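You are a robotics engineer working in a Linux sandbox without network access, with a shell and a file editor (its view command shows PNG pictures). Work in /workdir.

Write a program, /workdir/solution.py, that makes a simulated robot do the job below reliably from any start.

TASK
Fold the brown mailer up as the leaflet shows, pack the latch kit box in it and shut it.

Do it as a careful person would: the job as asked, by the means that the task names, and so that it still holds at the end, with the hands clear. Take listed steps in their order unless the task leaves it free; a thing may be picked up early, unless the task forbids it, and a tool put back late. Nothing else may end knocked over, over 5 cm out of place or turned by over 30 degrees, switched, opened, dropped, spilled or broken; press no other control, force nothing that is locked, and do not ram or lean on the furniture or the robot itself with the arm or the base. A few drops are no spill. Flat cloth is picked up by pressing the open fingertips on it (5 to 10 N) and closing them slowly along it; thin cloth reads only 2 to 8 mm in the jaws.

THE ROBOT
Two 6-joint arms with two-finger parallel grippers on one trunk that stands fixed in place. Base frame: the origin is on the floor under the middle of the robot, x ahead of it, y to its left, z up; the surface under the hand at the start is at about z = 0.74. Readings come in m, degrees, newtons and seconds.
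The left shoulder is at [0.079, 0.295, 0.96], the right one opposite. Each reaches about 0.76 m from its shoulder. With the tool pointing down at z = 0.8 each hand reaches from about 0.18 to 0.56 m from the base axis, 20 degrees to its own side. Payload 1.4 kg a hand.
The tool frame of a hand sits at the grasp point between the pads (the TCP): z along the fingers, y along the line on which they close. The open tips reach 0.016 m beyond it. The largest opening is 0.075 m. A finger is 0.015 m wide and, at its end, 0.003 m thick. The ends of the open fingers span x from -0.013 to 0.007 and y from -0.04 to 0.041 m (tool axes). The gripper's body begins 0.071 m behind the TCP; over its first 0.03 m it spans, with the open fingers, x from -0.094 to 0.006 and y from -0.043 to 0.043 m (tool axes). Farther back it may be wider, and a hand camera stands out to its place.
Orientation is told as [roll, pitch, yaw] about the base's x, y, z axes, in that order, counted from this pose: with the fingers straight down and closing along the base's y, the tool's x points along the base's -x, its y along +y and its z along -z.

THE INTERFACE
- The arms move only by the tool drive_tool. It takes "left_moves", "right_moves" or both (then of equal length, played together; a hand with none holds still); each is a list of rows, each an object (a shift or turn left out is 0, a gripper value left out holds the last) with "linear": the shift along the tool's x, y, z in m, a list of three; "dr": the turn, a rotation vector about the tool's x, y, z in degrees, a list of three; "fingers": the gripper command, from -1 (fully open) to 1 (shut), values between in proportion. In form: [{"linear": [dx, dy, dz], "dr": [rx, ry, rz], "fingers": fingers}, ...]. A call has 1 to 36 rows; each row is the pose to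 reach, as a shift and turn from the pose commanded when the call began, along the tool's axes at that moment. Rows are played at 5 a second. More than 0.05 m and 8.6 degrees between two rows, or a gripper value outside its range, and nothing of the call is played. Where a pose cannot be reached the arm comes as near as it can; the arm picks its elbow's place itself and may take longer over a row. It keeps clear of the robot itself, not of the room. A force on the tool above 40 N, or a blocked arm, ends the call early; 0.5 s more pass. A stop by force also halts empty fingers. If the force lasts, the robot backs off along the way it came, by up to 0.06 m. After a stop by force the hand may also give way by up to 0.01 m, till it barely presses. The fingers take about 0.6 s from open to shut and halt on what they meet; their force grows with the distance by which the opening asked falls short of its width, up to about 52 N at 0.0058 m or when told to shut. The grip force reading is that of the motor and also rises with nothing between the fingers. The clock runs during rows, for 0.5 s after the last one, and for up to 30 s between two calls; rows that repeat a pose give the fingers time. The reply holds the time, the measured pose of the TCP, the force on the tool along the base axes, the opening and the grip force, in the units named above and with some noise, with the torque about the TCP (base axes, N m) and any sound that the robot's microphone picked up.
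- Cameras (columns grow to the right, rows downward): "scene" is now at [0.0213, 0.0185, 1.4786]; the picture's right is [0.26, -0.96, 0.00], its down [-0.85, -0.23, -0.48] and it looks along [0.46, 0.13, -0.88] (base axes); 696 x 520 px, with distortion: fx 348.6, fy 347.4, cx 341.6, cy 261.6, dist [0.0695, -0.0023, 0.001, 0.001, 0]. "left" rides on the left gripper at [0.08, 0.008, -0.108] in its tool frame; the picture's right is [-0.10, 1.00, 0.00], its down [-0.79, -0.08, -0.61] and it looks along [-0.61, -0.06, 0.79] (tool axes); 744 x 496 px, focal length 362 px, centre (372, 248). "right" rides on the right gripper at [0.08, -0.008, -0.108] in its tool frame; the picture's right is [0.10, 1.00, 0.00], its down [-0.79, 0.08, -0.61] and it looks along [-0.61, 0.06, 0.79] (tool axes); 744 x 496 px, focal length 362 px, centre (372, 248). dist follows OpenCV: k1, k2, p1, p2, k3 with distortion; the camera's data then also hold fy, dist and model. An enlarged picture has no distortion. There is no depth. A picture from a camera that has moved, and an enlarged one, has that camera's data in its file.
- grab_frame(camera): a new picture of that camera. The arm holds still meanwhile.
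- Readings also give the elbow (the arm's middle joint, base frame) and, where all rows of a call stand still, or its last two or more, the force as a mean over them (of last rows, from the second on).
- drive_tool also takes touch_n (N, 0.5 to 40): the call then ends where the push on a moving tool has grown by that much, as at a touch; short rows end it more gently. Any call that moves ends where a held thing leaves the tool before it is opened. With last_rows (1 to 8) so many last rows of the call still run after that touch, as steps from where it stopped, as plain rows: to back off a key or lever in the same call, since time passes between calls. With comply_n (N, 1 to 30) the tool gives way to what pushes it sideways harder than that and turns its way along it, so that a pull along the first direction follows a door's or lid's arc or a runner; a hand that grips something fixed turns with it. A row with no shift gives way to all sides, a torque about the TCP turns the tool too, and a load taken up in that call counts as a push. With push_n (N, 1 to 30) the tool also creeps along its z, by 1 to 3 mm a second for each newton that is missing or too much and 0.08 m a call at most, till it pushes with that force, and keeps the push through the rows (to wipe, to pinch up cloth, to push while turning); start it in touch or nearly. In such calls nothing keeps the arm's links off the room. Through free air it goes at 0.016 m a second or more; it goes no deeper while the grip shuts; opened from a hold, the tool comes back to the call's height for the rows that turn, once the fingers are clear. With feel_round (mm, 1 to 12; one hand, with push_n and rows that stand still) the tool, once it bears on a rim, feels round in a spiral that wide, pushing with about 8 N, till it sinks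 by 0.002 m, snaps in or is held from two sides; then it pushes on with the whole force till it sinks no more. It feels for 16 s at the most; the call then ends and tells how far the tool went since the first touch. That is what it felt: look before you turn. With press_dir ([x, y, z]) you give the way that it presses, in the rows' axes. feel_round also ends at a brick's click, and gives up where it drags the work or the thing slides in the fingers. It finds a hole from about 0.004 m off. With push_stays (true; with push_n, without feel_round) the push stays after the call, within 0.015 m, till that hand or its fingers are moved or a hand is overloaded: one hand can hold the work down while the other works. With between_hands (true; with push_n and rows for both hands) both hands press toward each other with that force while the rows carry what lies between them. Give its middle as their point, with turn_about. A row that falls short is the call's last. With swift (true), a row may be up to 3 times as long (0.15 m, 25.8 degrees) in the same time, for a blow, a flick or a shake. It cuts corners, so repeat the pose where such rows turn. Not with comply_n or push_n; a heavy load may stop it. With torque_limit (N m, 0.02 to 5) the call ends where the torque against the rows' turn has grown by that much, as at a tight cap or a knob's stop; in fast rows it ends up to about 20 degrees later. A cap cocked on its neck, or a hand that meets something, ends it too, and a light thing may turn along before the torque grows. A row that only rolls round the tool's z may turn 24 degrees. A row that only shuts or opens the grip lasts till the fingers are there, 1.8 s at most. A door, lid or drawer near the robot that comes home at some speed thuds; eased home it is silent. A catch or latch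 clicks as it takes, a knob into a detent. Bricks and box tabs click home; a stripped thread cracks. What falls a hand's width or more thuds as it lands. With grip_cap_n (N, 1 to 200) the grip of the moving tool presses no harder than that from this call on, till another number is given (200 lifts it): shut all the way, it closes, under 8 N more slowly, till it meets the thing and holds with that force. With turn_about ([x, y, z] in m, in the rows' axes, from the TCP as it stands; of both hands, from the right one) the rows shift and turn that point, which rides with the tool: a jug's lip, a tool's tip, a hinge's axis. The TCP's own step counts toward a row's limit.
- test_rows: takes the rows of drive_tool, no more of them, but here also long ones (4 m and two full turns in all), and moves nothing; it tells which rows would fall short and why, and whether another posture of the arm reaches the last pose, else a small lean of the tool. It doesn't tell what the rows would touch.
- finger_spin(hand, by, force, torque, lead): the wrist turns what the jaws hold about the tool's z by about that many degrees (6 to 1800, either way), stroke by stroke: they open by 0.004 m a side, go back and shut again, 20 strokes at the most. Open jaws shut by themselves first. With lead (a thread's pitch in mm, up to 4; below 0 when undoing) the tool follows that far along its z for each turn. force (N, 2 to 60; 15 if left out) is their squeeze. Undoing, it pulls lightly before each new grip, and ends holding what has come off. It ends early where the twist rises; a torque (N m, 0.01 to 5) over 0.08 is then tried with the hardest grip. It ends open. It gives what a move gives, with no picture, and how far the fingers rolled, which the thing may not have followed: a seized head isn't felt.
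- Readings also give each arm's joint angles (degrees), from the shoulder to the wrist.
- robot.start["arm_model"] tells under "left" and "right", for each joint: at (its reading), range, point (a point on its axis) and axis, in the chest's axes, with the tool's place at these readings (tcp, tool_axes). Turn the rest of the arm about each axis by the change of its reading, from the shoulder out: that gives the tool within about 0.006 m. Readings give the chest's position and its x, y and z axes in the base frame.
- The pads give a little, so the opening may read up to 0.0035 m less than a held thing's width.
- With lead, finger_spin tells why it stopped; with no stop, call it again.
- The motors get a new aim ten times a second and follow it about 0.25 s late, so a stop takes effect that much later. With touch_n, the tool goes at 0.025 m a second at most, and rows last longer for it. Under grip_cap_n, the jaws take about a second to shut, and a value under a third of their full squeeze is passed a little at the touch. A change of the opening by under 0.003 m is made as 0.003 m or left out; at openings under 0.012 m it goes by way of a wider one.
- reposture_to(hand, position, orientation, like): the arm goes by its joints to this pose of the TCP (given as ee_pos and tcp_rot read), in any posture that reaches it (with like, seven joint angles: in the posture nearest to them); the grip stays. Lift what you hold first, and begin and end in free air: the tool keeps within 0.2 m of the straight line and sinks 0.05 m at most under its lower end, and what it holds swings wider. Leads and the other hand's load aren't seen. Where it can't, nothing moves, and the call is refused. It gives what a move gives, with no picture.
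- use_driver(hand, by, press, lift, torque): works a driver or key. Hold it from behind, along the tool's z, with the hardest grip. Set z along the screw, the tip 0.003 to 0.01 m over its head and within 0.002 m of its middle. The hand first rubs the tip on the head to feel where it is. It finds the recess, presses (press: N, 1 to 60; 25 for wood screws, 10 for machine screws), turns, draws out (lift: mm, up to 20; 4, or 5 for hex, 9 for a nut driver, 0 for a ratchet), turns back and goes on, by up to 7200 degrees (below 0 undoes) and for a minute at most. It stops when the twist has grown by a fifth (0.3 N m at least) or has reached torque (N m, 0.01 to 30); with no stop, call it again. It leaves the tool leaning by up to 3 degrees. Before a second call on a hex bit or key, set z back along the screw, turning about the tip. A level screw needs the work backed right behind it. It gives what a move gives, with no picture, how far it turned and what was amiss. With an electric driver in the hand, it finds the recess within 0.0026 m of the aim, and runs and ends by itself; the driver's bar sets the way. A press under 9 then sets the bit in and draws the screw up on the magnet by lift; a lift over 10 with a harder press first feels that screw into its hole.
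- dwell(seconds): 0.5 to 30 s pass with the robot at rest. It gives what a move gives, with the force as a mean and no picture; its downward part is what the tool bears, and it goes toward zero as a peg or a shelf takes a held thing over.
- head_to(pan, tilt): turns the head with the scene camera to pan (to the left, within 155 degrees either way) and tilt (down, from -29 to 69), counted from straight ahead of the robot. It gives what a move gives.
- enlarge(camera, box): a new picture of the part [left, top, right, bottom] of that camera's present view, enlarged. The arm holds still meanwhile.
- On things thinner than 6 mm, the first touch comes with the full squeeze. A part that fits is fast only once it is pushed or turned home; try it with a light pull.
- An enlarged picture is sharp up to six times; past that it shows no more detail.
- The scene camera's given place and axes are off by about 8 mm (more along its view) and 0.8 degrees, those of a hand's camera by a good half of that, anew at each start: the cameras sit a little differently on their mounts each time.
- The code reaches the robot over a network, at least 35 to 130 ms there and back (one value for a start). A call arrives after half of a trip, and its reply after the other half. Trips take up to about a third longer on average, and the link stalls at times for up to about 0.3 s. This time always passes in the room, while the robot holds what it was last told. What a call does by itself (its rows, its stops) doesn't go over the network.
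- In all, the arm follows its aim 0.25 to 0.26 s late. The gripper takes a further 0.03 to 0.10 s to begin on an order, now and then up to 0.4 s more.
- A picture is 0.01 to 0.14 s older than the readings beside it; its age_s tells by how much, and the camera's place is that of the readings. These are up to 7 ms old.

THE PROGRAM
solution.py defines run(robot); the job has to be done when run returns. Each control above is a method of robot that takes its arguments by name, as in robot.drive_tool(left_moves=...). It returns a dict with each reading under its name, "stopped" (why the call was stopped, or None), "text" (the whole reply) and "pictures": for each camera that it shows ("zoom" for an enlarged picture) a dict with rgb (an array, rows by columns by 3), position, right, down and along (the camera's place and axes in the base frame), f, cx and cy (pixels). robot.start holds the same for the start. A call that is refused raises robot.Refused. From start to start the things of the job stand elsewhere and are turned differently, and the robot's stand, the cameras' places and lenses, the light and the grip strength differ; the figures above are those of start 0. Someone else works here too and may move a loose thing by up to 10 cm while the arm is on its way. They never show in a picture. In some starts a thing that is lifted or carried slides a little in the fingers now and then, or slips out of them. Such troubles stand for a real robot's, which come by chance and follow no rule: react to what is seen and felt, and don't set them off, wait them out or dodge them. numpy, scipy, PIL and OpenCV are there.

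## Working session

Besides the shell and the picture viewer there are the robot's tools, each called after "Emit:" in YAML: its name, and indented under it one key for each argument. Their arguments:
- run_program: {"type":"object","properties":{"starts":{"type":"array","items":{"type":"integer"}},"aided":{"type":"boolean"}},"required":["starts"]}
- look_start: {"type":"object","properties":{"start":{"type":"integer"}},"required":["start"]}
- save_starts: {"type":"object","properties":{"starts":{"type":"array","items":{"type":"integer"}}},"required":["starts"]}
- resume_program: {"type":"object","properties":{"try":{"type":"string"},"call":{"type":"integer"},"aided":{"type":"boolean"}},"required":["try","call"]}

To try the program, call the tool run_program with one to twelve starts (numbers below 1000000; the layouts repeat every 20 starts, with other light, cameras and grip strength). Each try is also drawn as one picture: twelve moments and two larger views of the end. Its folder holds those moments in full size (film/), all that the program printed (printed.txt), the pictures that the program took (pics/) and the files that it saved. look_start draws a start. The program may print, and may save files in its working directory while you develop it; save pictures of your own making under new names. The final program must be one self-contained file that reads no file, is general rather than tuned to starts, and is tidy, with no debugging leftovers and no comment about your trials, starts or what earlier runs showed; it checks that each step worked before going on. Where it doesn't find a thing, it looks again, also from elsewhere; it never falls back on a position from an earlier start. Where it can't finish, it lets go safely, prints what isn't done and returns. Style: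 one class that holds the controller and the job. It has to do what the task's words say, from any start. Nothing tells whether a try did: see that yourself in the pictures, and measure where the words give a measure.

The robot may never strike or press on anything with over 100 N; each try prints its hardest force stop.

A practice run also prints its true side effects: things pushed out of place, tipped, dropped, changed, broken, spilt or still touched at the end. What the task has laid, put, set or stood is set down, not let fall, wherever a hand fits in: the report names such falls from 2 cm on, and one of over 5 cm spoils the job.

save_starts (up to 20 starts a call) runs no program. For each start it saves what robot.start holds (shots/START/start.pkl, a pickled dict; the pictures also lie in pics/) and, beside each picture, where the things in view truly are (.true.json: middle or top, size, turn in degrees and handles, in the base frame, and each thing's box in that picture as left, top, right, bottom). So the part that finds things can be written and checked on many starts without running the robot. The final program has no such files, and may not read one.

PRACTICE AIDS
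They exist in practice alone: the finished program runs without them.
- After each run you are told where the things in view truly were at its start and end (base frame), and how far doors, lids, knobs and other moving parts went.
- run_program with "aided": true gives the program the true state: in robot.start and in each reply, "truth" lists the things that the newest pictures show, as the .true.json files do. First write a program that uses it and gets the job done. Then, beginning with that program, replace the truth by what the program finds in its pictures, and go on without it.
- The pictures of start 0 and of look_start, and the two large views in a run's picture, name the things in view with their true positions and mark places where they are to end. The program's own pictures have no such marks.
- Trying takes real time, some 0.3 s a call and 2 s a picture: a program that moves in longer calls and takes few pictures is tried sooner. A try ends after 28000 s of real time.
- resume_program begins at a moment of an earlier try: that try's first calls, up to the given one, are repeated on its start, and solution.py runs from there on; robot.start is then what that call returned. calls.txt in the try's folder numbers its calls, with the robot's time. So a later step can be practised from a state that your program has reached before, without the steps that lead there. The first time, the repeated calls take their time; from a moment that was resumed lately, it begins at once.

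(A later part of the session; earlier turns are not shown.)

```bash
cd /workdir; R=runs/002_start9; ls $R $R/*/; cut -c1-900 $R/printed.txt | tail -32; cat $R/calls.txt
```

```text
runs/002_start9:
calls.txt
film
film.png
pics
printed.txt
solution.py

runs/002_start9/film/:
00_0s.png
01_0s.png
02_0s.png
03_2s.png
04_2s.png
05_2s.png
06_2s.png
07_2s.png
08_2s.png
09_3s.png
10_3s.png
11_3s.png

runs/002_start9/pics/:
000_left.json
000_left.png
000_right.json
000_right.png
000_scene.json
000_scene.png
002_scene.json
002_scene.png
003_zoom.json
003_zoom.png
004_zoom.json
004_zoom.png
005_zoom.json
005_zoom.png
006_zoom.json
006_zoom.png
007_zoom.json
007_zoom.png
008_zoom.json
008_zoom.png
009_zoom.json
009_zoom.png
010_zoom.json
010_zoom.png
011_zoom.json
011_zoom.png
012_zoom.json
012_zoom.png
013_zoom.json
013_zoom.png
right_opening: 0.0749
right_grasp_force: 0.0
right_joint angles: [-22.2, 6.3, 0.0, 104.5, 69.2, 90.9, -22.1]
right_elbow: [0.1049, -0.319, 1.2221]
chest position: [-0.0001, -0.0, 0.96]
chest axes: [[1.0, 0.0, 0.0], [0.0, 1.0, 0.0], [0.0, 0.0, 1.0]]
head pan, tilt: [10.7, 58.5]
clock: 1.6
left_ee_pos: [0.1996, 0.5506, 1.0016]
left_tcp_rot: [0.9, 0.2, 0.0]
left_ft_force: [-0.5, -0.7, -0.6]
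left_torque: [0.0, 0.0, 0.03]
left_opening: 0.0749
left_grasp_force: 0.1
left_joint angles: [-53.4, 8.0, 0.0, 91.2, 80.2, 90.7, -53.4]
left_elbow: [0.0939, 0.3461, 1.2212]
right_ee_pos: [0.2923, -0.4155, 0.9515]
right_tcp_rot: [-0.9, 0.3, -0.1]
right_ft_force: [0.2, -0.6, 0.6]
right_torque: [0.02, -0.01, -0.02]
right_opening: 0.0749
right_grasp_force: 0.1
right_joint angles: [-22.2, 6.3, 0.0, 104.5, 69.1, 91.0, -22.1]
right_elbow: [0.1049, -0.3181, 1.2222]
chest position: [-0.0001, -0.0, 0.96]
chest axes: [[1.0, 0.0001, 0.0], [-0.0001, 1.0, 0.0], [0.0, 0.0, 1.0]]
head pan, tilt: [10.7, 58.5]
taken
3.45 times; it has an f, cx and cy of its own
{'position': array([0.0265, 0.0137, 1.4824]), 'right': array([ 0.1853, -0.9827,  0.    ]), 'down': array([-0.8375, -0.1579, -0.5231]), 'along': array([ 0.514 ,  0.0969, -0.8523]), 'f': 1062.3, 'cx': 476.0, 'cy': 318.0, 'age_s': 0.033, 'rgb': (517, 696, 3)}
['Refused', '__class__', '__delattr__', '__dict__', '__dir__', '__doc__', '__eq__', '__firstlineno__', '__format__', '__ge__', '__getattr__', '__getattribute__', '__getstate__', '__gt__', '__hash__', '__init__', '__init_subclass__', '__le__', '__lt__', '__module__', '__ne__', '__new__', '__reduce__', '__reduce_ex__', '__repr__', '__setattr__', '__sizeof__', '__static_attributes__', '__str__', '__subclasshook__', '__weakref__', '_answer', '_n', 'start']
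[{'name': 'brown mailer', 'centre': [0.45, 0.2, 0.741], 'size': [0.186, 0.118, 0.003], 'yaw': -90.0, 'tilt': 0, 'foot_top_z': [0.74, 0.743]}, {'name': 'latch kit box', 'centre': [0.556, -0.176, 0.754], 'size': [0.104, 0.05, 0.028], 'yaw': -65.0, 'tilt': 0, 'foot_top_z': [0.74, 0.768]}, {'name': 'brown mailer inside', 'top': [0.454, 0.2, 0.743], 'size': [0.142, 0.091], 'yaw': -90.0}, {'name': 'brown mailer front wall', 'centre': [0.359, 0.2, 0.741], 'moves': 'turns', 'axis': [0.01, 1.0, 0.0], 'pivot': [0.391, 0.2, 0.741], 'now': 0.0, 'shut_open': [90.0, 0.0]}, {'name': 'brown mailer left front ear', 'centre': [0.361, 0.317, 0.741], 'handles': [[0.365, 0.337, 0.741]], 'moves': 'turns', 'axis': [1.0, -0.01, 0.0], 'pivot': [0.359, 0.29, 0.741], 'now': -0.0, 'shut_open': [90.0, 0.0]}, {'name': 'brown mailer left outer wall', 'centre': [0.45, 0.325, 0.741], 'moves': 'turns', 'axis': [1.0, -0.0
1 1.6 s reposture_to
2 1.7 s grab_frame
3 1.9 s enlarge
4 2.0 s enlarge
5 2.2 s enlarge
6 2.4 s enlarge
7 2.5 s enlarge
8 2.6 s enlarge
9 2.8 s enlarge
10 2.9 s enlarge
11 3.1 s enlarge
12 3.2 s enlarge
13 3.4 s enlarge
```

```bash
cd /workdir; R=runs/002_start9; python3 -c "
import numpy as np
from PIL import Image
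ims=[np.array(Image.open(f'$R/pics/{i:03d}_zoom.png').convert('RGB')) for i in range(4,13)]
print([i.shape for i in ims])
Image.fromarray(np.vstack([np.hstack(ims[k:k+3]) for k in (0,3,6)])).save('v/leaf.png')
"
```

```text
[(517, 696, 3), (517, 696, 3), (517, 696, 3), (517, 696, 3), (517, 696, 3), (517, 696, 3), (517, 696, 3), (517, 696, 3), (517, 696, 3)]
```

View /workdir/v/leaf.png

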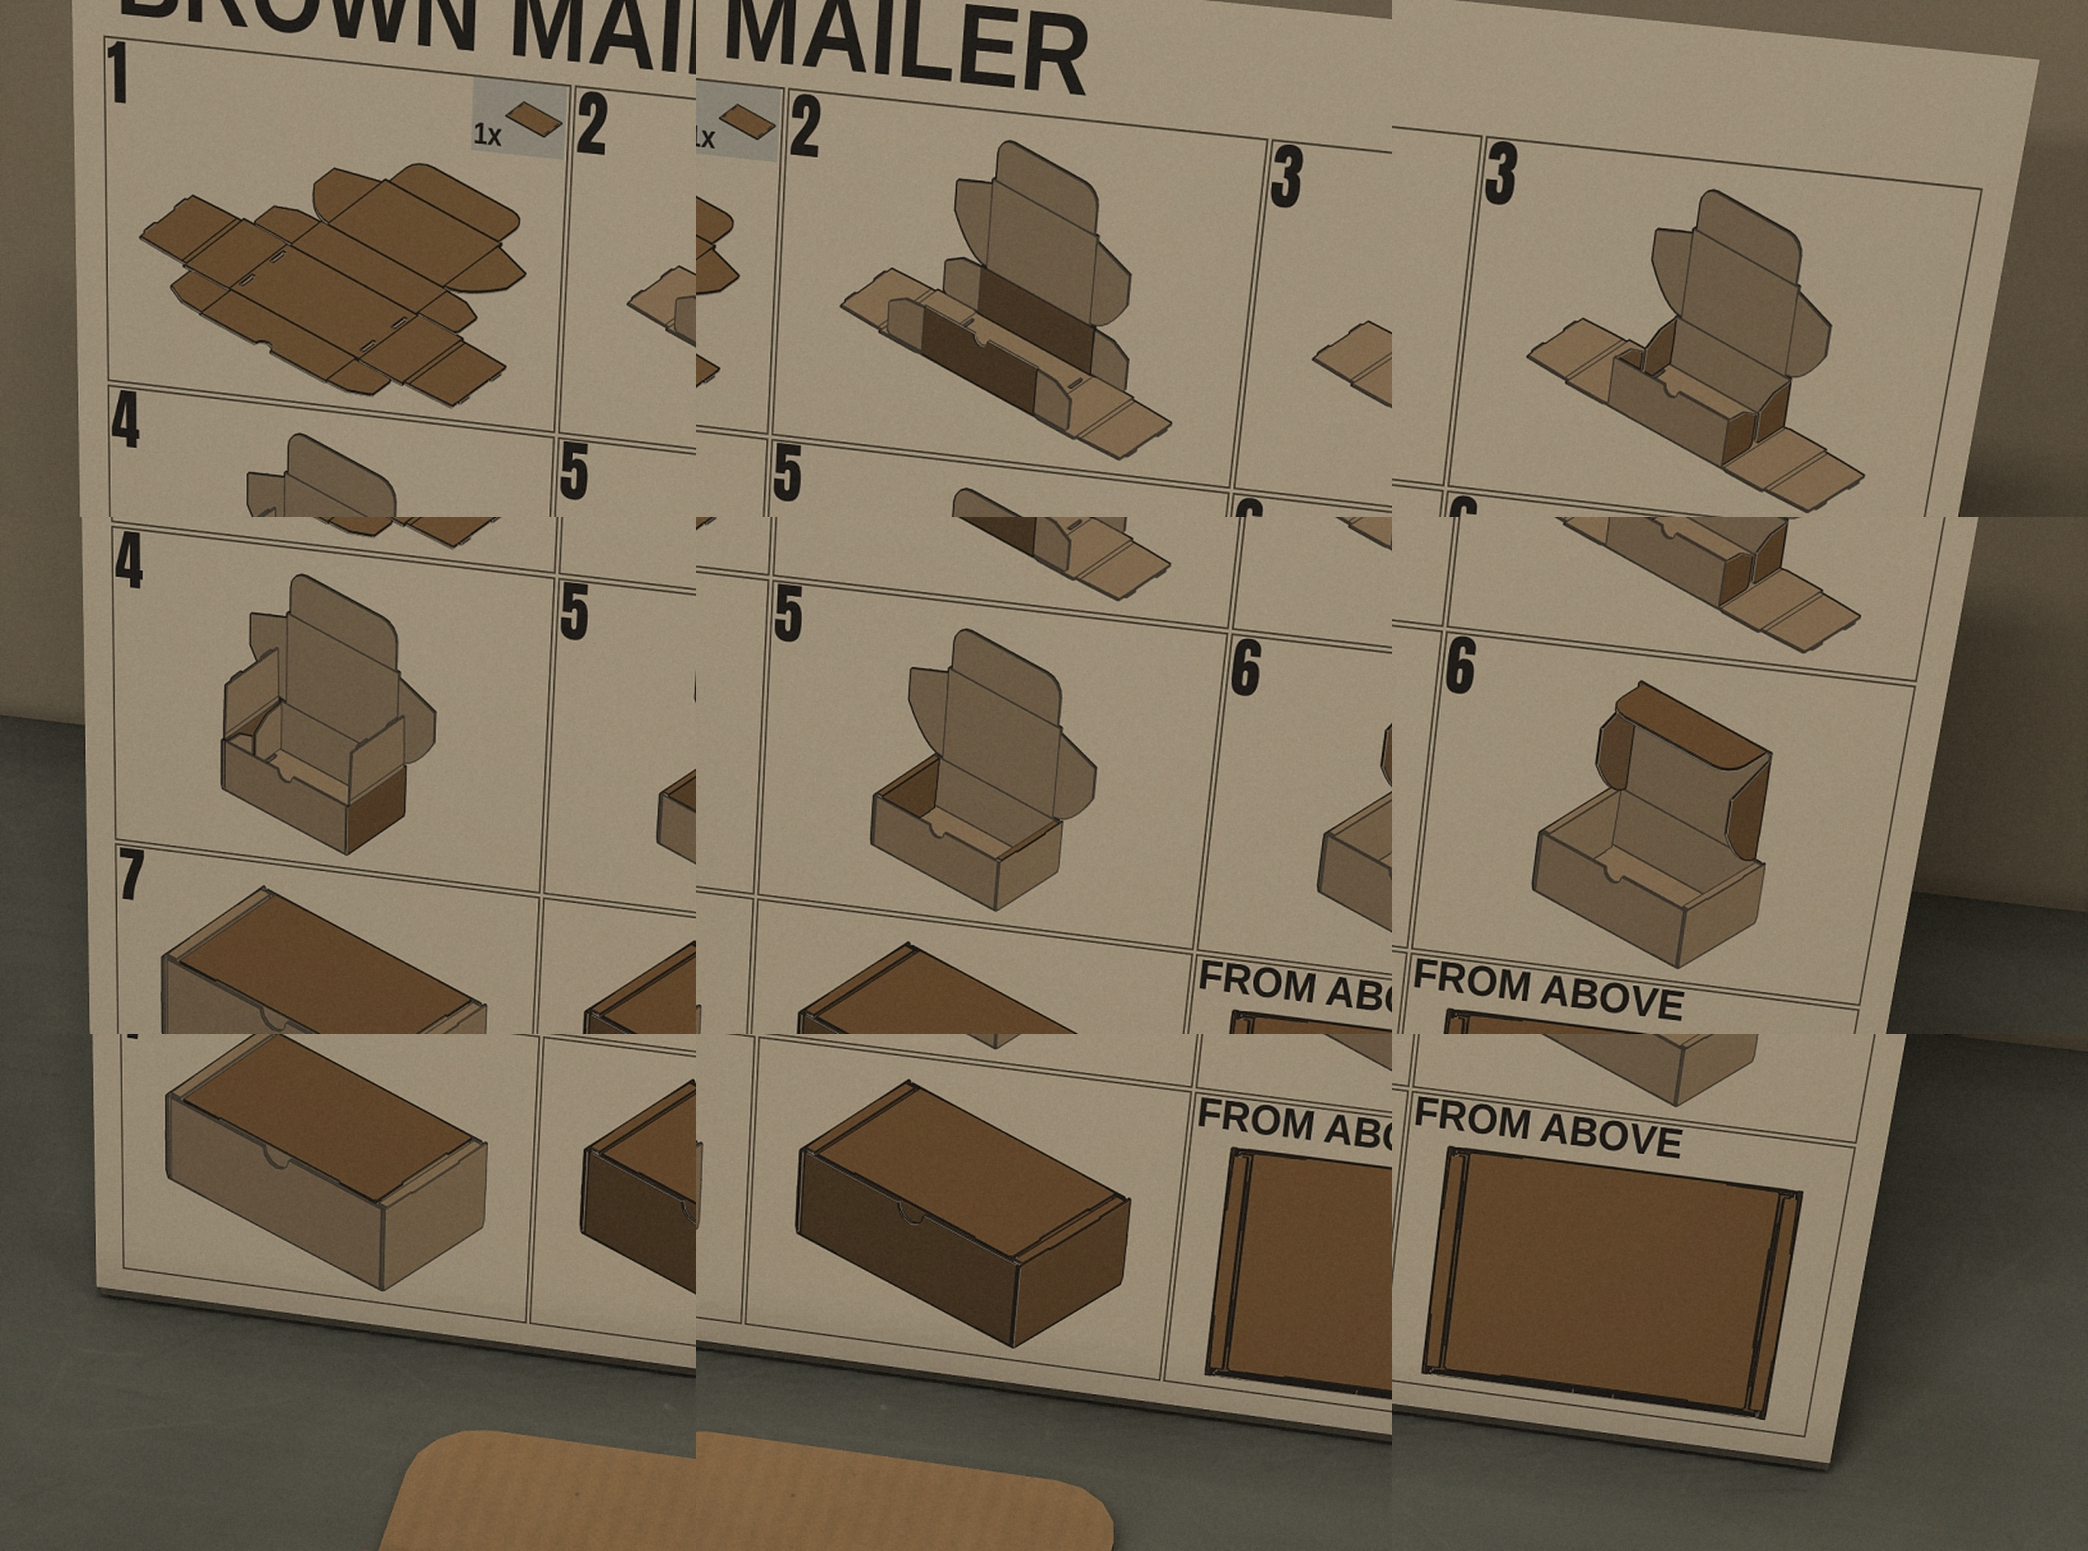

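View /workdir/runs/002_start9/pics/013_zoom.png

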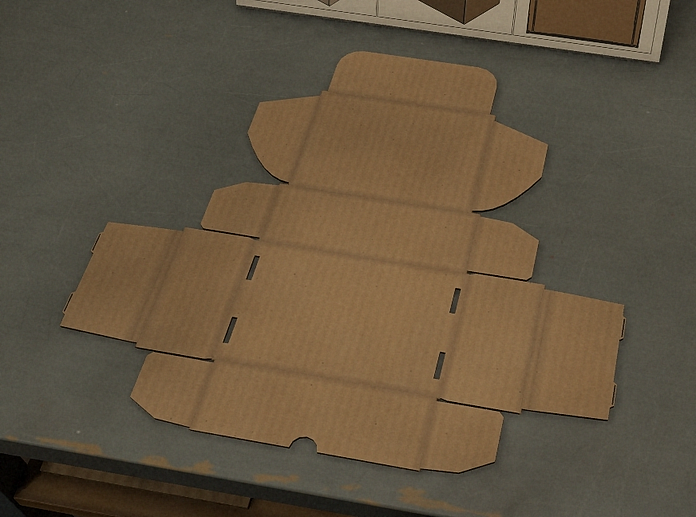

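View /workdir/runs/002_start9/film.png

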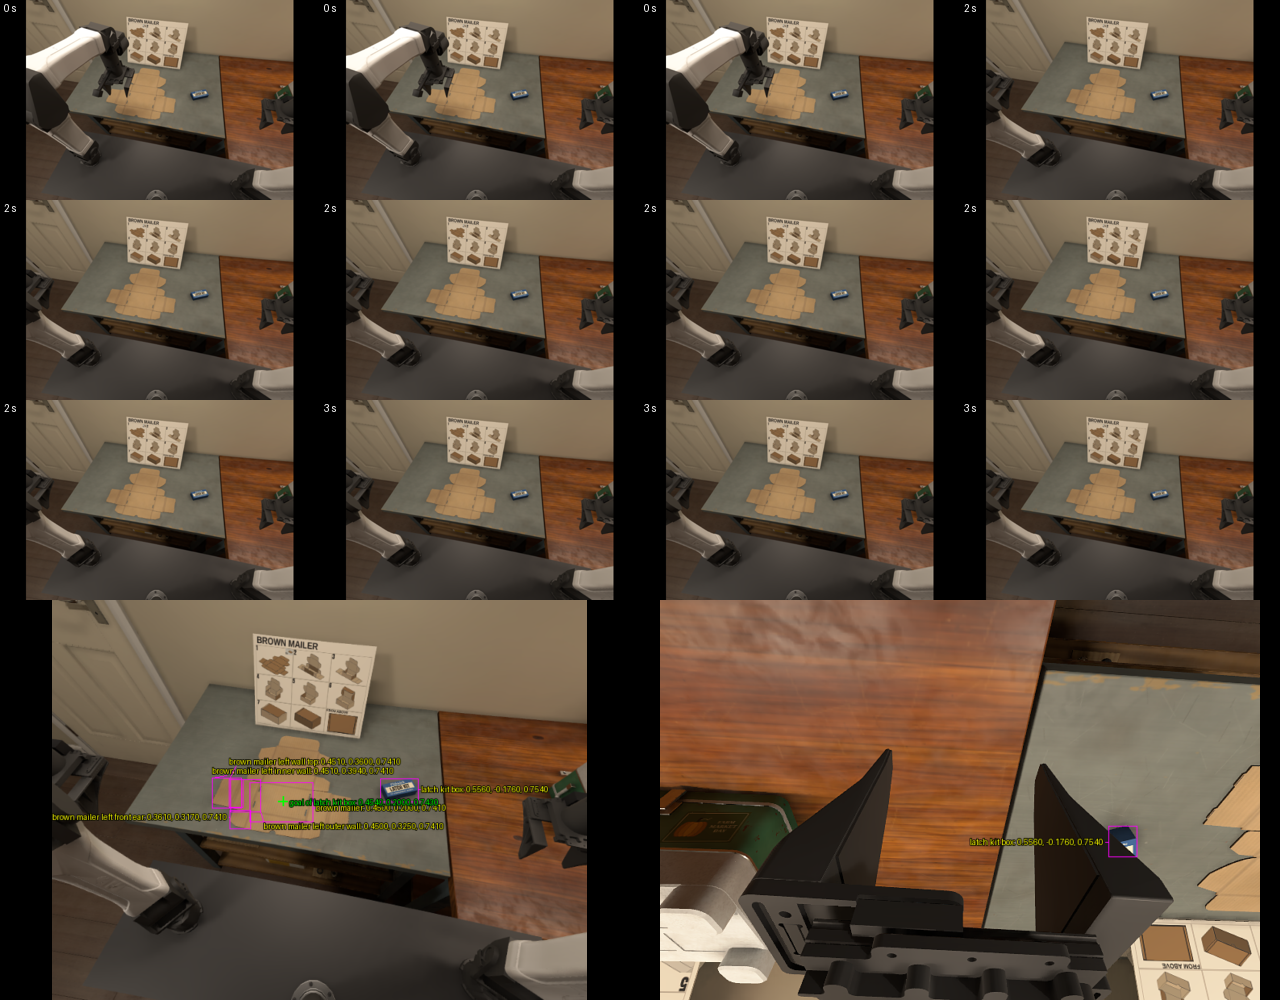

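```bash
cd /workdir; which gcc g++ cc clang; python3 -c "
import cv2,scipy,numpy;print(cv2.__version__,scipy.__version__,numpy.__version__)
import importlib
for m in ['matplotlib','numba','mujoco','skimage','torch']:
    try: importlib.import_module(m);print(m,'yes')
    except Exception as e: print(m,'no')
"; free -g
cat > solution.py <<'EOF'
import numpy as np, pickle, time, os
from scipy.spatial.transform import Rotation as Rot
def run(robot):
    log=[]
    def keep(tag,r):
        log.append((tag,r)); return r
    print(os.getcwd())
    r=robot.reposture_to(hand='left',position=[0.2,0.55,1.0],orientation=[0,0,0])
    for y in (165,240):
        for x in (200,300):
            keep('blank',robot.enlarge(camera='scene',box=[x,y,x+116,y+87]))
    def look(tag,r):
        c=robot.start['pictures']['scene']
        p=np.array(r['right_ee_pos'])
        R=Rot.from_euler('xyz',r['right_tcp_rot'],degrees=True).as_matrix()@np.diag([-1,1,-1.])
        p=p+R@[-0.01,0,-0.06]
        d=p-c['position']; u=c['cx']+c['f']*(d@c['right'])/(d@c['along']); v=c['cy']+c['f']*(d@c['down'])/(d@c['along'])
        z=robot.enlarge(camera='scene',box=[int(u-92),int(v-69),int(u+92),int(v+69)])
        keep(tag,(r,z))
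    for o in ([0,0,0],[0,-60,0],[0,-60,90],[60,0,0],[90,0,0],[0,-90,90],[-90,0,150],[0,-30,120]):
        try:
            r=robot.reposture_to(hand='right',position=[0.42,0.0,0.93],orientation=o)
        except robot.Refused as e:
            print(o,'refused',e); continue
        print(o,r['right_ee_pos'],r['right_tcp_rot'],r['right_joint angles'])
        look(str(o),r)
    t=time.time()
    r=robot.drive_tool(right_moves=[{'fingers':1}]*3)
    print(time.time()-t,r['text'],list(r['pictures']),list(r))
    look('shut',r)
    print(robot.test_rows(right_moves=[{'linear':[0,0,0.5]}]))
    pickle.dump(log,open('log.pkl','wb'))
EOF
```

```text
4.12.0 1.16.1 2.3.5
matplotlib no
numba no
mujoco yes
skimage no
torch no
               total        used        free      shared  buff/cache   available
Mem:               3           0           3           0           0           3
Swap:              0           0           0which: no gcc in (/usr/local/sbin:/usr/local/bin:/usr/sbin:/usr/bin:/sbin:/bin)
which: no g++ in (/usr/local/sbin:/usr/local/bin:/usr/sbin:/usr/bin:/sbin:/bin)
which: no cc in (/usr/local/sbin:/usr/local/bin:/usr/sbin:/usr/bin:/sbin:/bin)
which: no clang in (/usr/local/sbin:/usr/local/bin:/usr/sbin:/usr/bin:/sbin:/bin)
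```

Emit:
run_program:
  starts: [9]

```text
start 9: the program ran to its end; ended at 15 s after 22 calls; force stops 0; side effects: none; picture: runs/003_start9/film.png
truly, at the start (base frame, m): brown mailer middle [0.45, 0.2, 0.741], turned -90.0 degrees; latch kit box middle [0.556, -0.176, 0.754], turned -65.0 degrees; brown mailer inside top [0.454, 0.2, 0.743], turned -90.0 degrees; brown mailer front wall middle [0.359, 0.2, 0.741], turned to 0.0 degrees (shut 90.0, open 0.0); brown mailer left front ear middle [0.361, 0.317, 0.741], turned to -0.0 degrees (shut 90.0, open 0.0); brown mailer left outer wall middle [0.45, 0.325, 0.741], turned to -0.0 degrees (shut 90.0, open 0.0); brown mailer right front ear middle [0.36, 0.084, 0.741], turned to -0.0 degrees (shut 90.0, open 0.0); brown mailer left wall top middle [0.451, 0.36, 0.741], turned to 0.0 degrees (shut 90.0, open 0.0); brown mailer left inner wall middle [0.451, 0.394, 0.741], turned to 0.0 degrees (shut 90.0, open 0.0); brown mailer right outer wall middle [0.449, 0.075, 0.741], turned to -0.0 degrees (shut 90.0, open 0.0); brown mailer back wall middle [0.54, 0.199, 0.741], turned to -0.0 degrees (shut 90.0, open 0.0); brown mailer left back ear middle [0.54, 0.315, 0.741], turned to 0.0 degrees (shut 90.0, open 0.0); brown mailer right wall top middle [0.448, 0.04, 0.741], turned to 0.0 degrees (shut 90.0, open 0.0); brown mailer right inner wall middle [0.448, 0.006, 0.741], turned to 0.0 degrees (shut 90.0, open 0.0); brown mailer right back ear middle [0.538, 0.083, 0.741], turned to 0.0 degrees (shut 90.0, open 0.0); brown mailer lid middle [0.629, 0.199, 0.741], turned to -0.0 degrees (shut 90.0, open 0.0)
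truly, at the end (base frame, m): brown mailer middle [0.45, 0.2, 0.741], turned -90.0 degrees; latch kit box middle [0.556, -0.176, 0.754], turned -65.0 degrees; brown mailer inside top [0.454, 0.2, 0.743], turned -90.0 degrees; brown mailer right inner wall middle [0.448, 0.006, 0.741], turned to 0.0 degrees (shut 90.0, open 0.0); brown mailer right wall top middle [0.448, 0.04, 0.741], turned to 0.0 degrees (shut 90.0, open 0.0); brown mailer right outer wall middle [0.449, 0.075, 0.741], turned to -0.0 degrees (shut 90.0, open 0.0); brown mailer right front ear middle [0.36, 0.084, 0.741], turned to -0.0 degrees (shut 90.0, open 0.0); brown mailer right back ear middle [0.538, 0.083, 0.741], turned to 0.0 degrees (shut 90.0, open 0.0); brown mailer front wall middle [0.359, 0.2, 0.741], turned to 0.0 degrees (shut 90.0, open 0.0); brown mailer right lid wing middle [0.629, 0.093, 0.741], turned to 0.0 degrees (shut 90.0, open 0.0); brown mailer back wall middle [0.54, 0.199, 0.741], turned to -0.0 degrees (shut 90.0, open 0.0); brown mailer lid middle [0.629, 0.199, 0.741], turned to -0.0 degrees (shut 90.0, open 0.0); brown mailer left front ear middle [0.361, 0.317, 0.741], turned to -0.0 degrees (shut 90.0, open 0.0); brown mailer left outer wall middle [0.45, 0.325, 0.741], turned to -0.0 degrees (shut 90.0, open 0.0); brown mailer left inner wall middle [0.451, 0.394, 0.741], turned to 0.0 degrees (shut 90.0, open 0.0); brown mailer left back ear middle [0.54, 0.315, 0.741], turned to 0.0 degrees (shut 90.0, open 0.0)
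truly, parts that move: brown mailer front wall turns from 90 (shut) to 0 (open) degrees: 0 at the start, 0 to 0 on the way, 0 at the end; brown mailer left front ear turns from 90 (shut) to 0 (open) degrees: -0 at the start, -0 to -0 on the way, -0 at the end; brown mailer left outer wall turns from 90 (shut) to 0 (open) degrees: -0 at the start, -0 to -0 on the way, -0 at the end; brown mailer right front ear turns from 90 (shut) to 0 (open) degrees: -0 at the start, -0 to -0 on the way, -0 at the end; brown mailer left wall top turns from 90 (shut) to 0 (open) degrees: 0 at the start, 0 to 0 on the way, 0 at the end; brown mailer left inner wall turns from 90 (shut) to 0 (open) degrees: 0 at the start, 0 to 0 on the way, 0 at the end; brown mailer right outer wall turns from 90 (shut) to 0 (open) degrees: -0 at the start, -0 to -0 on the way, -0 at the end; brown mailer back wall turns from 90 (shut) to 0 (open) degrees: -0 at the start, -0 to -0 on the way, -0 at the end
/workdir/runs/003_start9
[0, 0, 0] refused it found no way there; nothing moved
[0, -60, 0] [0.4209, 0.0014, 0.9353] [0.5, -60.2, -0.3] [51.6, 17.6, 0.0, 110.9, 3.9, 132.7, 32.1]
[0, -60, 90] [0.4189, -0.0003, 0.9317] [-0.9, -59.9, 90.4] [26.5, 22.0, 0.0, 103.5, 16.3, 39.7, -44.9]
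[60, 0, 0] [0.4178, 0.0004, 0.9309] [59.7, -0.6, 0.2] [21.4, 32.5, 0.0, 95.8, 19.5, 36.6, 37.3]
[90, 0, 0] [0.4219, 0.0034, 0.9362] [90.0, -1.1, -0.2] [18.7, 45.8, 0.0, 113.0, -68.8, 18.9, 88.8]
[0, -90, 90] [0.4213, -0.0009, 0.9257] [77.8, -89.4, 12.1] [20.2, 34.2, 0.0, 125.1, -68.8, 20.2, 0.3]
[-90, 0, 150] refused it found no way there; nothing moved
[0, -30, 120] [0.4201, -0.0009, 0.9315] [-0.2, -30.4, 119.6] [34.0, 45.1, 0.0, 53.0, 79.1, 59.7, -84.8]
1.4044160842895508 clock: 14.1
left_ee_pos: [0.199, 0.5501, 1.0006]
left_tcp_rot: [0.7, 0.3, 0.1]
left_ft_force: [0.3, -0.3, -0.7]
left_mean force: [-0.23, -0.82, -0.44]
left_torque: [0.05, 0.03, 0.03]
left_opening: 0.0749
left_grasp_force: 0.1
left_joint angles: [-53.5, 8.1, 0.0, 91.3, 80.2, 90.7, -53.4]
left_elbow: [0.0939, 0.3459, 1.2211]
right_ee_pos: [0.4201, -0.0004, 0.9337]
right_tcp_rot: [-0.3, -30.5, 119.7]
right_ft_force: [-0.8, -0.6, 0.0]
right_mean force: [-1.08, -0.83, -0.33]
right_torque: [0.01, 0.01, -0.03]
right_opening: 0.0
right_grasp_force: 37.6
right_joint angles: [34.1, 45.3, 0.0, 52.3, 79.6, 59.6, -84.7]
right_elbow: [0.2321, -0.184, 1.146]
right joints allow a turn about the tool's z of: [30.0, -30.0]
chest position: [-0.0001, -0.0, 0.96]
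chest axes: [[1.0, 0.0, 0.0], [0.0, 1.0, 0.0], [0.0, 0.0, 1.0]]
head pan, tilt: [10.7, 58.5] [] ['stopped', 'text', 'clock', 'left_ee_pos', 'left_tcp_rot', 'left_ft_force', 'left_mean force', 'left_torque', 'left_opening', 'left_grasp_force', 'left_joint angles', 'left_elbow', 'right_ee_pos', 'right_tcp_rot', 'right_ft_force', 'right_mean force', 'right_torque', 'right_opening', 'right_grasp_force', 'right_joint angles', 'right_elbow', "right joints allow a turn about the tool's z of", 'chest position', 'chest axes', 'head pan, tilt', 'pictures']
{'stopped': None, 'text': 'right hand would fall short: row 1 (row 1: the arm is stretched; short by 0.068 m and 0.0 degrees; no clear posture reaches the last pose from here)', 'right hand would fall short': 'row 1 (row 1: the arm is stretched; short by 0.068 m and 0.0 degrees; no clear posture reaches the last pose from here)', 'pictures': {}}
```

```bash
cd /workdir; python3 -c "import mujoco;print(mujoco.__version__)"; cat > tl.py <<'EOF'
import numpy as np, pickle, cv2, glob, json, sys
from PIL import Image
def sheet(ims,cols,path,scale=1.0,labels=None):
    out=[]
    for i,im in enumerate(ims):
        im=np.ascontiguousarray(im)
        if scale!=1: im=cv2.resize(im,None,fx=scale,fy=scale,interpolation=cv2.INTER_AREA)
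        else: im=im.copy()
        if labels: 
            cv2.putText(im,str(labels[i]),(4,16),0,0.5,(0,0,0),3); cv2.putText(im,str(labels[i]),(4,16),0,0.5,(255,255,0),1)
        out.append(im)
    h=max(i.shape[0] for i in out); w=max(i.shape[1] for i in out)
    rows=(len(out)+cols-1)//cols
    S=np.zeros((rows*h,cols*w,3),np.uint8)
    for i,im in enumerate(out): S[i//cols*h:i//cols*h+im.shape[0],i%cols*w:i%cols*w+im.shape[1]]=im
    Image.fromarray(S).save(path)
def gam(im,g=0.6): return (255*(im/255.)**g).astype(np.uint8)
EOF
python3 -c "
from tl import *
L=pickle.load(open('runs/003_start9/log.pkl','rb'))
X=[(t,r[1]['pictures']['zoom']['rgb']) for t,r in L if t!='blank']
sheet([gam(x[1]) for x in X],4,'v/a.png',0.72,[x[0] for x in X])
"
```

```text
3.10.0
```

View /workdir/v/a.png

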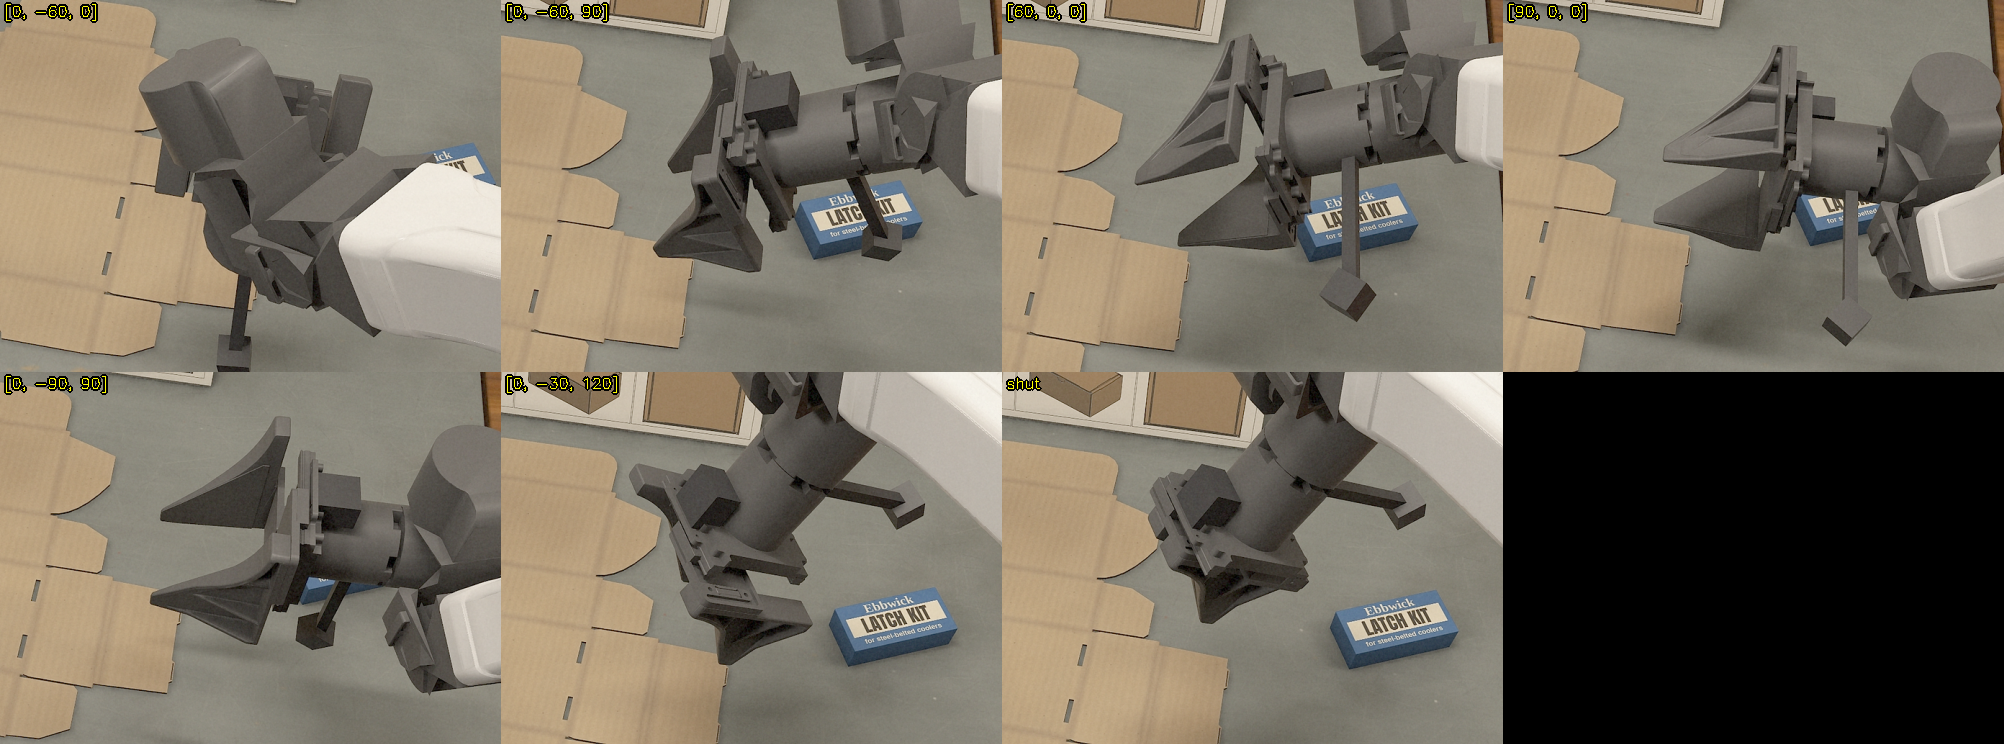

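```bash
cd /workdir; cat > geo0.py <<'EOF'
from tl import *
from collections import defaultdict
acc=defaultdict(list)
for i in range(20):
    T={}
    for c in ['scene','left','right']:
        for t in json.load(open(f'shots/{i}/pics/000_{c}.true.json'))['things']: T[t['name']]=t
    def P(n,k='pivot'): return np.array(T['brown mailer '+n][k][:2])
    try:
        ux=(P('right inner wall')-P('left inner wall'))+(P('right wall top')-P('left wall top'))+(P('right inner wall','centre')-P('left inner wall','centre'))
    except KeyError: continue
    ux/=np.linalg.norm(ux); uy=np.array([-ux[1],ux[0]])
    o=(P('right inner wall')+P('left inner wall')+P('right wall top')+P('left wall top')+P('right outer wall')+P('left outer wall')+np.array(T['brown mailer']['centre'][:2]))/7
    for n,t in T.items():
        if 'mailer' not in n: continue
        for k in ('centre','pivot','handles'):
            if k in t:
                p=np.array(t[k]).reshape(-1)[:2]-o; acc[n,k].append([p@ux,p@uy])
for k,v in acc.items(): print(k,np.round(np.mean(v,0)*1000,1),np.round(np.std(v,0)*1000,1),len(v))
EOF
python3 geo0.py
cat > rect0.py <<'EOF'
from tl import *
L=pickle.load(open('runs/003_start9/log.pkl','rb'))
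Z=[r['pictures']['zoom'] for t,r in L if t=='blank']
s=3.0
U,V=np.meshgrid(np.arange(-250,250,1/s),np.arange(320,-140,-1/s))
X=np.stack([0.45+V/1000,0.2-U/1000,0*U+0.7425],-1)
out=np.zeros(U.shape+(3,),np.uint8)
for c in Z:
    d=X-c['position']; z=d@c['along']; u=c['cx']+c['f']*(d@c['right'])/z; v=c['cy']+c['f']*(d@c['down'])/z
    im=cv2.remap(c['rgb'],u.astype('f4'),v.astype('f4'),cv2.INTER_CUBIC)
    ok=(u>2)&(v>2)&(u<693)&(v<514); out[ok]=im[ok]
Image.fromarray(gam(out)).save('v/a.png')
EOF
python3 rect0.py
```

```text
('brown mailer', 'centre') [-0.2 -0.1] [0.2 0.2] 12
('brown mailer front wall', 'centre') [  0.2 -90.2] [0.3 0.3] 12
('brown mailer front wall', 'pivot') [  0.2 -59. ] [0.3 0.3] 12
('brown mailer left front ear', 'centre') [-116.2  -89.1] [0.3 0.4] 12
('brown mailer left front ear', 'pivot') [-89.9 -91.2] [0.4 0.3] 12
('brown mailer left front ear', 'handles') [-136.8  -85.3] [0.3 0.3] 12
('brown mailer left outer wall', 'centre') [-125.   -0.] [0.2 0.3] 12
('brown mailer left outer wall', 'pivot') [-93.2  -0. ] [0.2 0.3] 12
('brown mailer right front ear', 'centre') [116.1 -89. ] [0.3 0.3] 11
('brown mailer right front ear', 'pivot') [ 90.1 -91.1] [0.2 0.2] 11
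('brown mailer right front ear', 'handles') [137.  -85.2] [0.2 0.3] 11
('brown mailer right outer wall', 'centre') [1.249e+02 1.000e-01] [0.3 0.2] 12
('brown mailer right outer wall', 'pivot') [93.3  0.1] [0.3 0.2] 12
('brown mailer back wall', 'centre') [ 0.1 90.8] [0.2 0.4] 12
('brown mailer back wall', 'pivot') [ 0.  59.1] [0.2 0.3] 12
('brown mailer left wall top', 'centre') [-1.6e+02  1.0e-01] [0.3 0.2] 12
('brown mailer left wall top', 'pivot') [-156.2   -0. ] [0.3 0.3] 12
('brown mailer left back ear', 'centre') [-116.1   89.2] [0.3 0.4] 12
('brown mailer left back ear', 'pivot') [-89.9  91.2] [0.3 0.4] 12
('brown mailer left back ear', 'handles') [-136.8   85.2] [0.3 0.3] 12
('brown mailer right wall top', 'centre') [ 1.598e+02 -1.000e-01] [0.3 0.3] 12
('brown mailer right wall top', 'pivot') [156.4   0. ] [0.2 0.2] 12
('brown mailer left inner wall', 'centre') [-194.2   -0. ] [0.2 0.3] 12
('brown mailer left inner wall', 'pivot') [-163.1   -0. ] [0.2 0.2] 12
('brown mailer left inner wall', 'handles') [-217.5   -0. ] [0.3 0.3] 12
('brown mailer right back ear', 'centre') [116.1  89.3] [0.3 0.3] 10
('brown mailer right back ear', 'pivot') [89.8 91.3] [0.3 0.3] 10
('brown mailer right back ear', 'handles') [137.   85.1] [0.3 0.3] 10
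('brown mailer right inner wall', 'centre') [194.3  -0. ] [0.3 0.3] 12
('brown mailer right inner wall', 'pivot') [163.1  -0. ] [0.3 0.2] 12
('brown mailer right inner wall', 'handles') [217.4   0. ] [0.3 0.3] 12
('brown mailer lid', 'centre') [-1.000e-01  1.793e+02] [0.4 0.4] 9
('brown mailer lid', 'pivot') [1.000e-01 1.219e+02] [0.4 0.3] 9
('brown mailer right lid wing', 'centre') [105.5 180.3] [0.2 0.3] 3
('brown mailer right lid wing', 'pivot') [ 82.  177.7] [0.4 0.3] 3
('brown mailer right lid wing', 'handles') [128.  192.1] [0.2 0.3] 3
('brown mailer left lid wing', 'centre') [-105.1  179.9] [0.1 0.2] 3
('brown mailer left lid wing', 'pivot') [-82.4 177.9] [0.3 0.1] 3
('brown mailer left lid wing', 'handles') [-128.2  191.9] [0.1 0.3] 3
```

View /workdir/v/a.png

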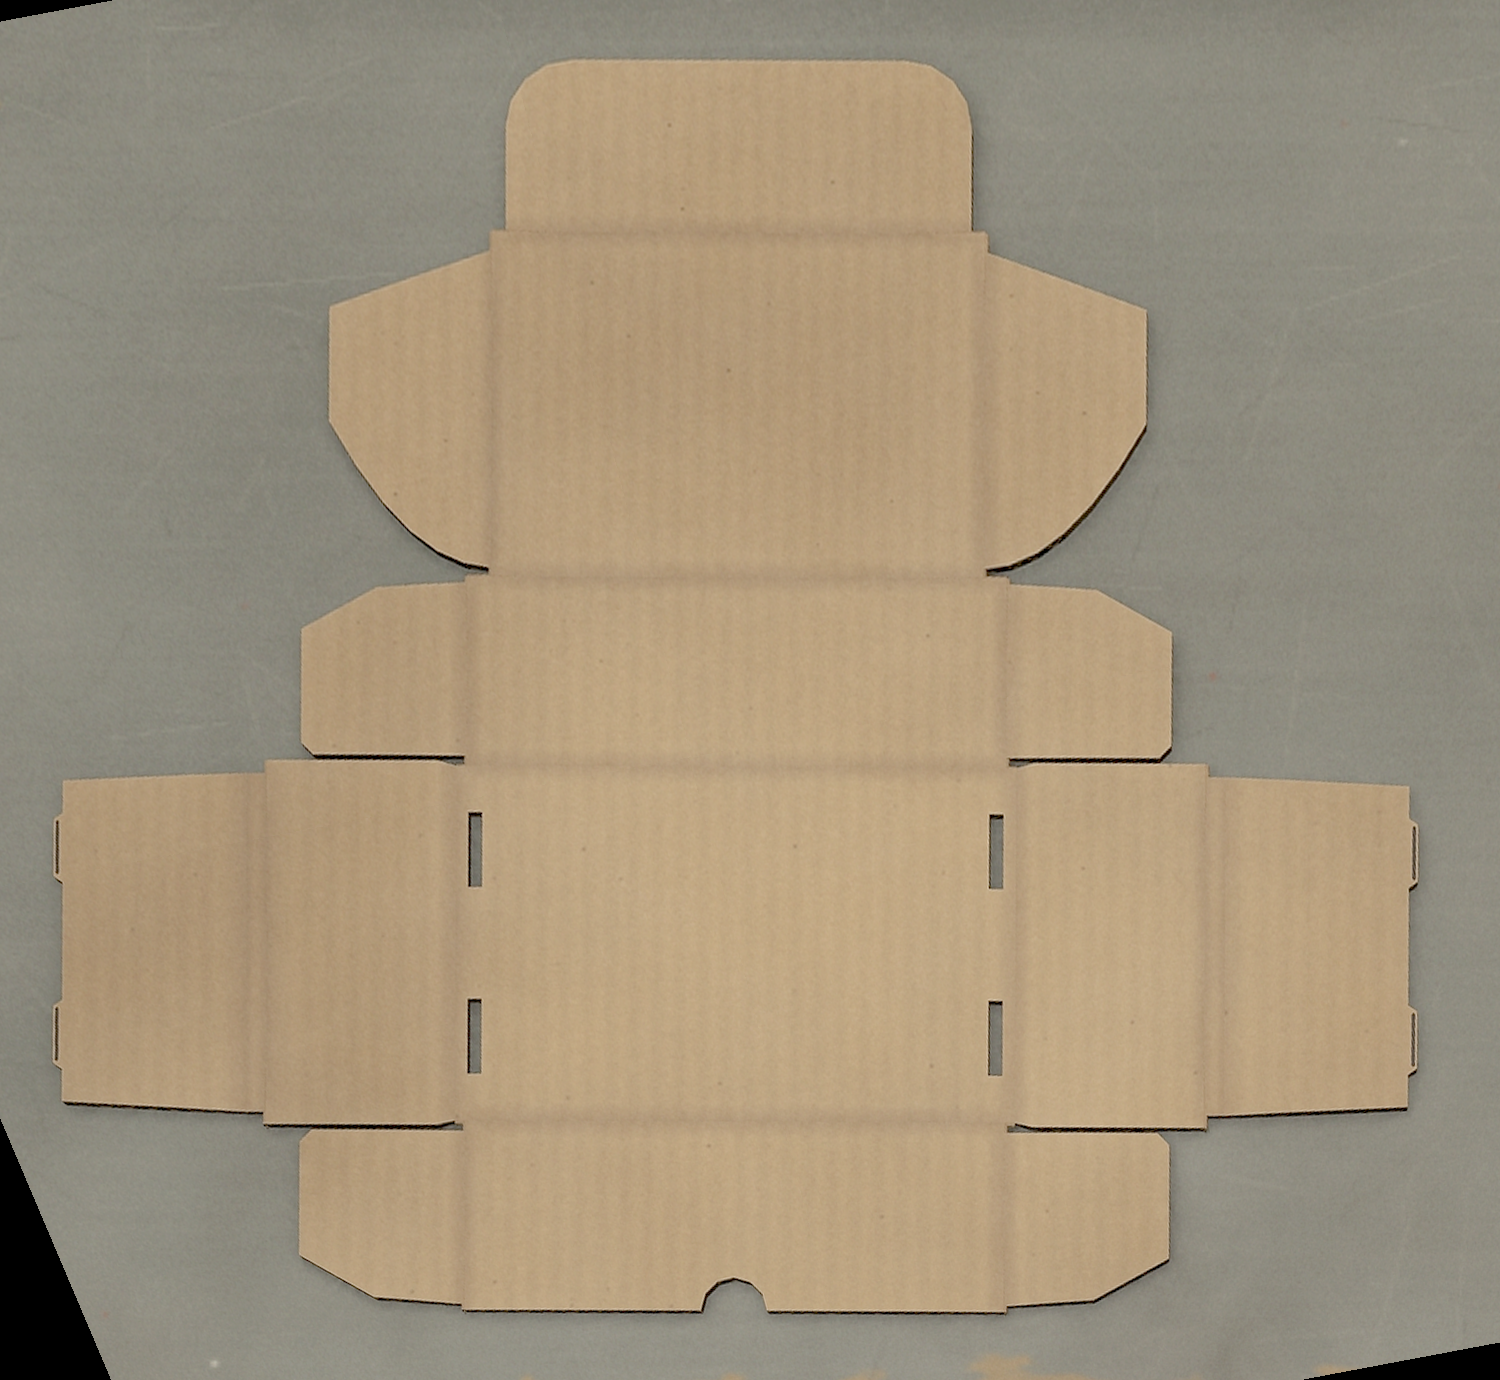

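```bash
cd /workdir
cat > kin.py <<'EOF'
import numpy as np, pickle, time, cv2
from scipy.spatial.transform import Rotation as Rot
from scipy.optimize import least_squares
DOWN=np.diag([-1.,1.,-1.])
def rotv(v):
    return cv2.Rodrigues(np.asarray(v,float))[0]
def logR(R): return Rot.from_matrix(R).as_rotvec()
def rpy(a): return Rot.from_euler('xyz',a,degrees=True).as_matrix()@DOWN
def to_rpy(R): return Rot.from_matrix(R@DOWN).as_euler('xyz',degrees=True)
J=[0,1,3,4,5,6]
class Arm:
    def __init__(s,start,hand):
        m=start['arm_model'][hand]; c=np.array(start['chest position'])
        s.at=np.radians(np.array(m['at'])[J]); s.lim=np.radians(np.array(m['range'])[J])
        s.pt=np.array(m['point'])[J]+c; s.ax=np.array(m['axis'])[J]; s.ax/=np.linalg.norm(s.ax,axis=1)[:,None]
        s.p0=np.array(m['tcp'])+c; s.R0=Rot.from_matrix(np.array(m['tool_axes']).T).as_matrix()
    def fk(s,q,full=False):
        R=np.eye(3); t=np.zeros(3); P=[];A=[]
        for i in range(6):
            P.append(R@s.pt[i]+t); A.append(R@s.ax[i])
            Ri=rotv(s.ax[i]*(q[i]-s.at[i])); t=t+R@(s.pt[i]-Ri@s.pt[i]); R=R@Ri
        p=R@s.p0+t; R=R@s.R0
        return (p,R,np.array(P),np.array(A)) if full else (p,R)
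    def ik(s,p,R,q=None,n=60):
        q=s.at.copy() if q is None else q.copy()
        for _ in range(n):
            p1,R1,P,A=s.fk(q,True)
            e=np.r_[p-p1,0.2*logR(R@R1.T)]
            if e@e<1e-10: break
            Jm=np.vstack([np.cross(A,p1-P).T,0.2*A.T])
            d=np.linalg.solve(Jm.T@Jm+1e-5*np.eye(6),Jm.T@e); d*=min(1,0.4/np.abs(d).max())
            q=np.clip(q+d,s.lim[:,0],s.lim[:,1])
        return q,np.linalg.norm(e)
def qof(r,h): return np.radians(np.array(r[h+'_joint angles'])[J])
def pose(r,h): return np.array(r[h+'_ee_pos']),rpy(r[h+'_tcp_rot'])
EOF
cat > e_cal.py <<'EOF'
def run(robot):
    log=[('start',robot.start)]
    rng=np.random.default_rng(1)
    T={t['name']:t for t in robot.start['truth']}
    c=np.array(T['brown mailer']['centre'])
    park={'left':[0.2,0.55,1.0],'right':[0.25,-0.42,0.97]}
    for h in park: robot.reposture_to(hand=h,position=park[h],orientation=[0,0,0])
    log.append(('scene',robot.grab_frame(camera='scene')))
    for h in ('left','right'):
        arm=Arm(robot.start,h); n=0; tries=0
        while n<22 and tries<5000:
            tries+=1
            p=c+[rng.uniform(-.12,.12),rng.uniform(-.2,.2),rng.uniform(.08,.22)]
            R=rotv([0,0,rng.uniform(-2.2,2.2)])@rpy([rng.uniform(-35,35),rng.uniform(-55,20),0])
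            cam=p+R@[.08,0,-.108]; d=R@[-.35,0,.93]; hit=cam+d*(cam[2]-.74)/-d[2]
            if np.linalg.norm((hit-c-[.03,0,0])[:2])>.12 or cam[2]<.92 or p[0]<.25 or cam[0]<.22: continue
            q,e=arm.ik(p,R)
            if e>1e-3 or np.min(np.minimum(q-arm.lim[:,0],arm.lim[:,1]-q))<.08: continue
            try: r=robot.reposture_to(hand=h,position=list(p),orientation=list(to_rpy(R)))
            except robot.Refused as e: print('refused',e); continue
            r=robot.dwell(seconds=0.5)
            g=robot.grab_frame(camera=h)
            log.append((h,(p,R),r,g)); n+=1
        for f in (1,0,-1):
            r=robot.drive_tool(**{h+'_moves':[{'fingers':f}]*3}); log.append((h+'_f',f,r,robot.grab_frame(camera=h)))
        robot.reposture_to(hand=h,position=park[h],orientation=[0,0,0])
    pickle.dump(log,open('log.pkl','wb'))
EOF
cat kin.py e_cal.py > solution.py
```

```text
(no output)
```

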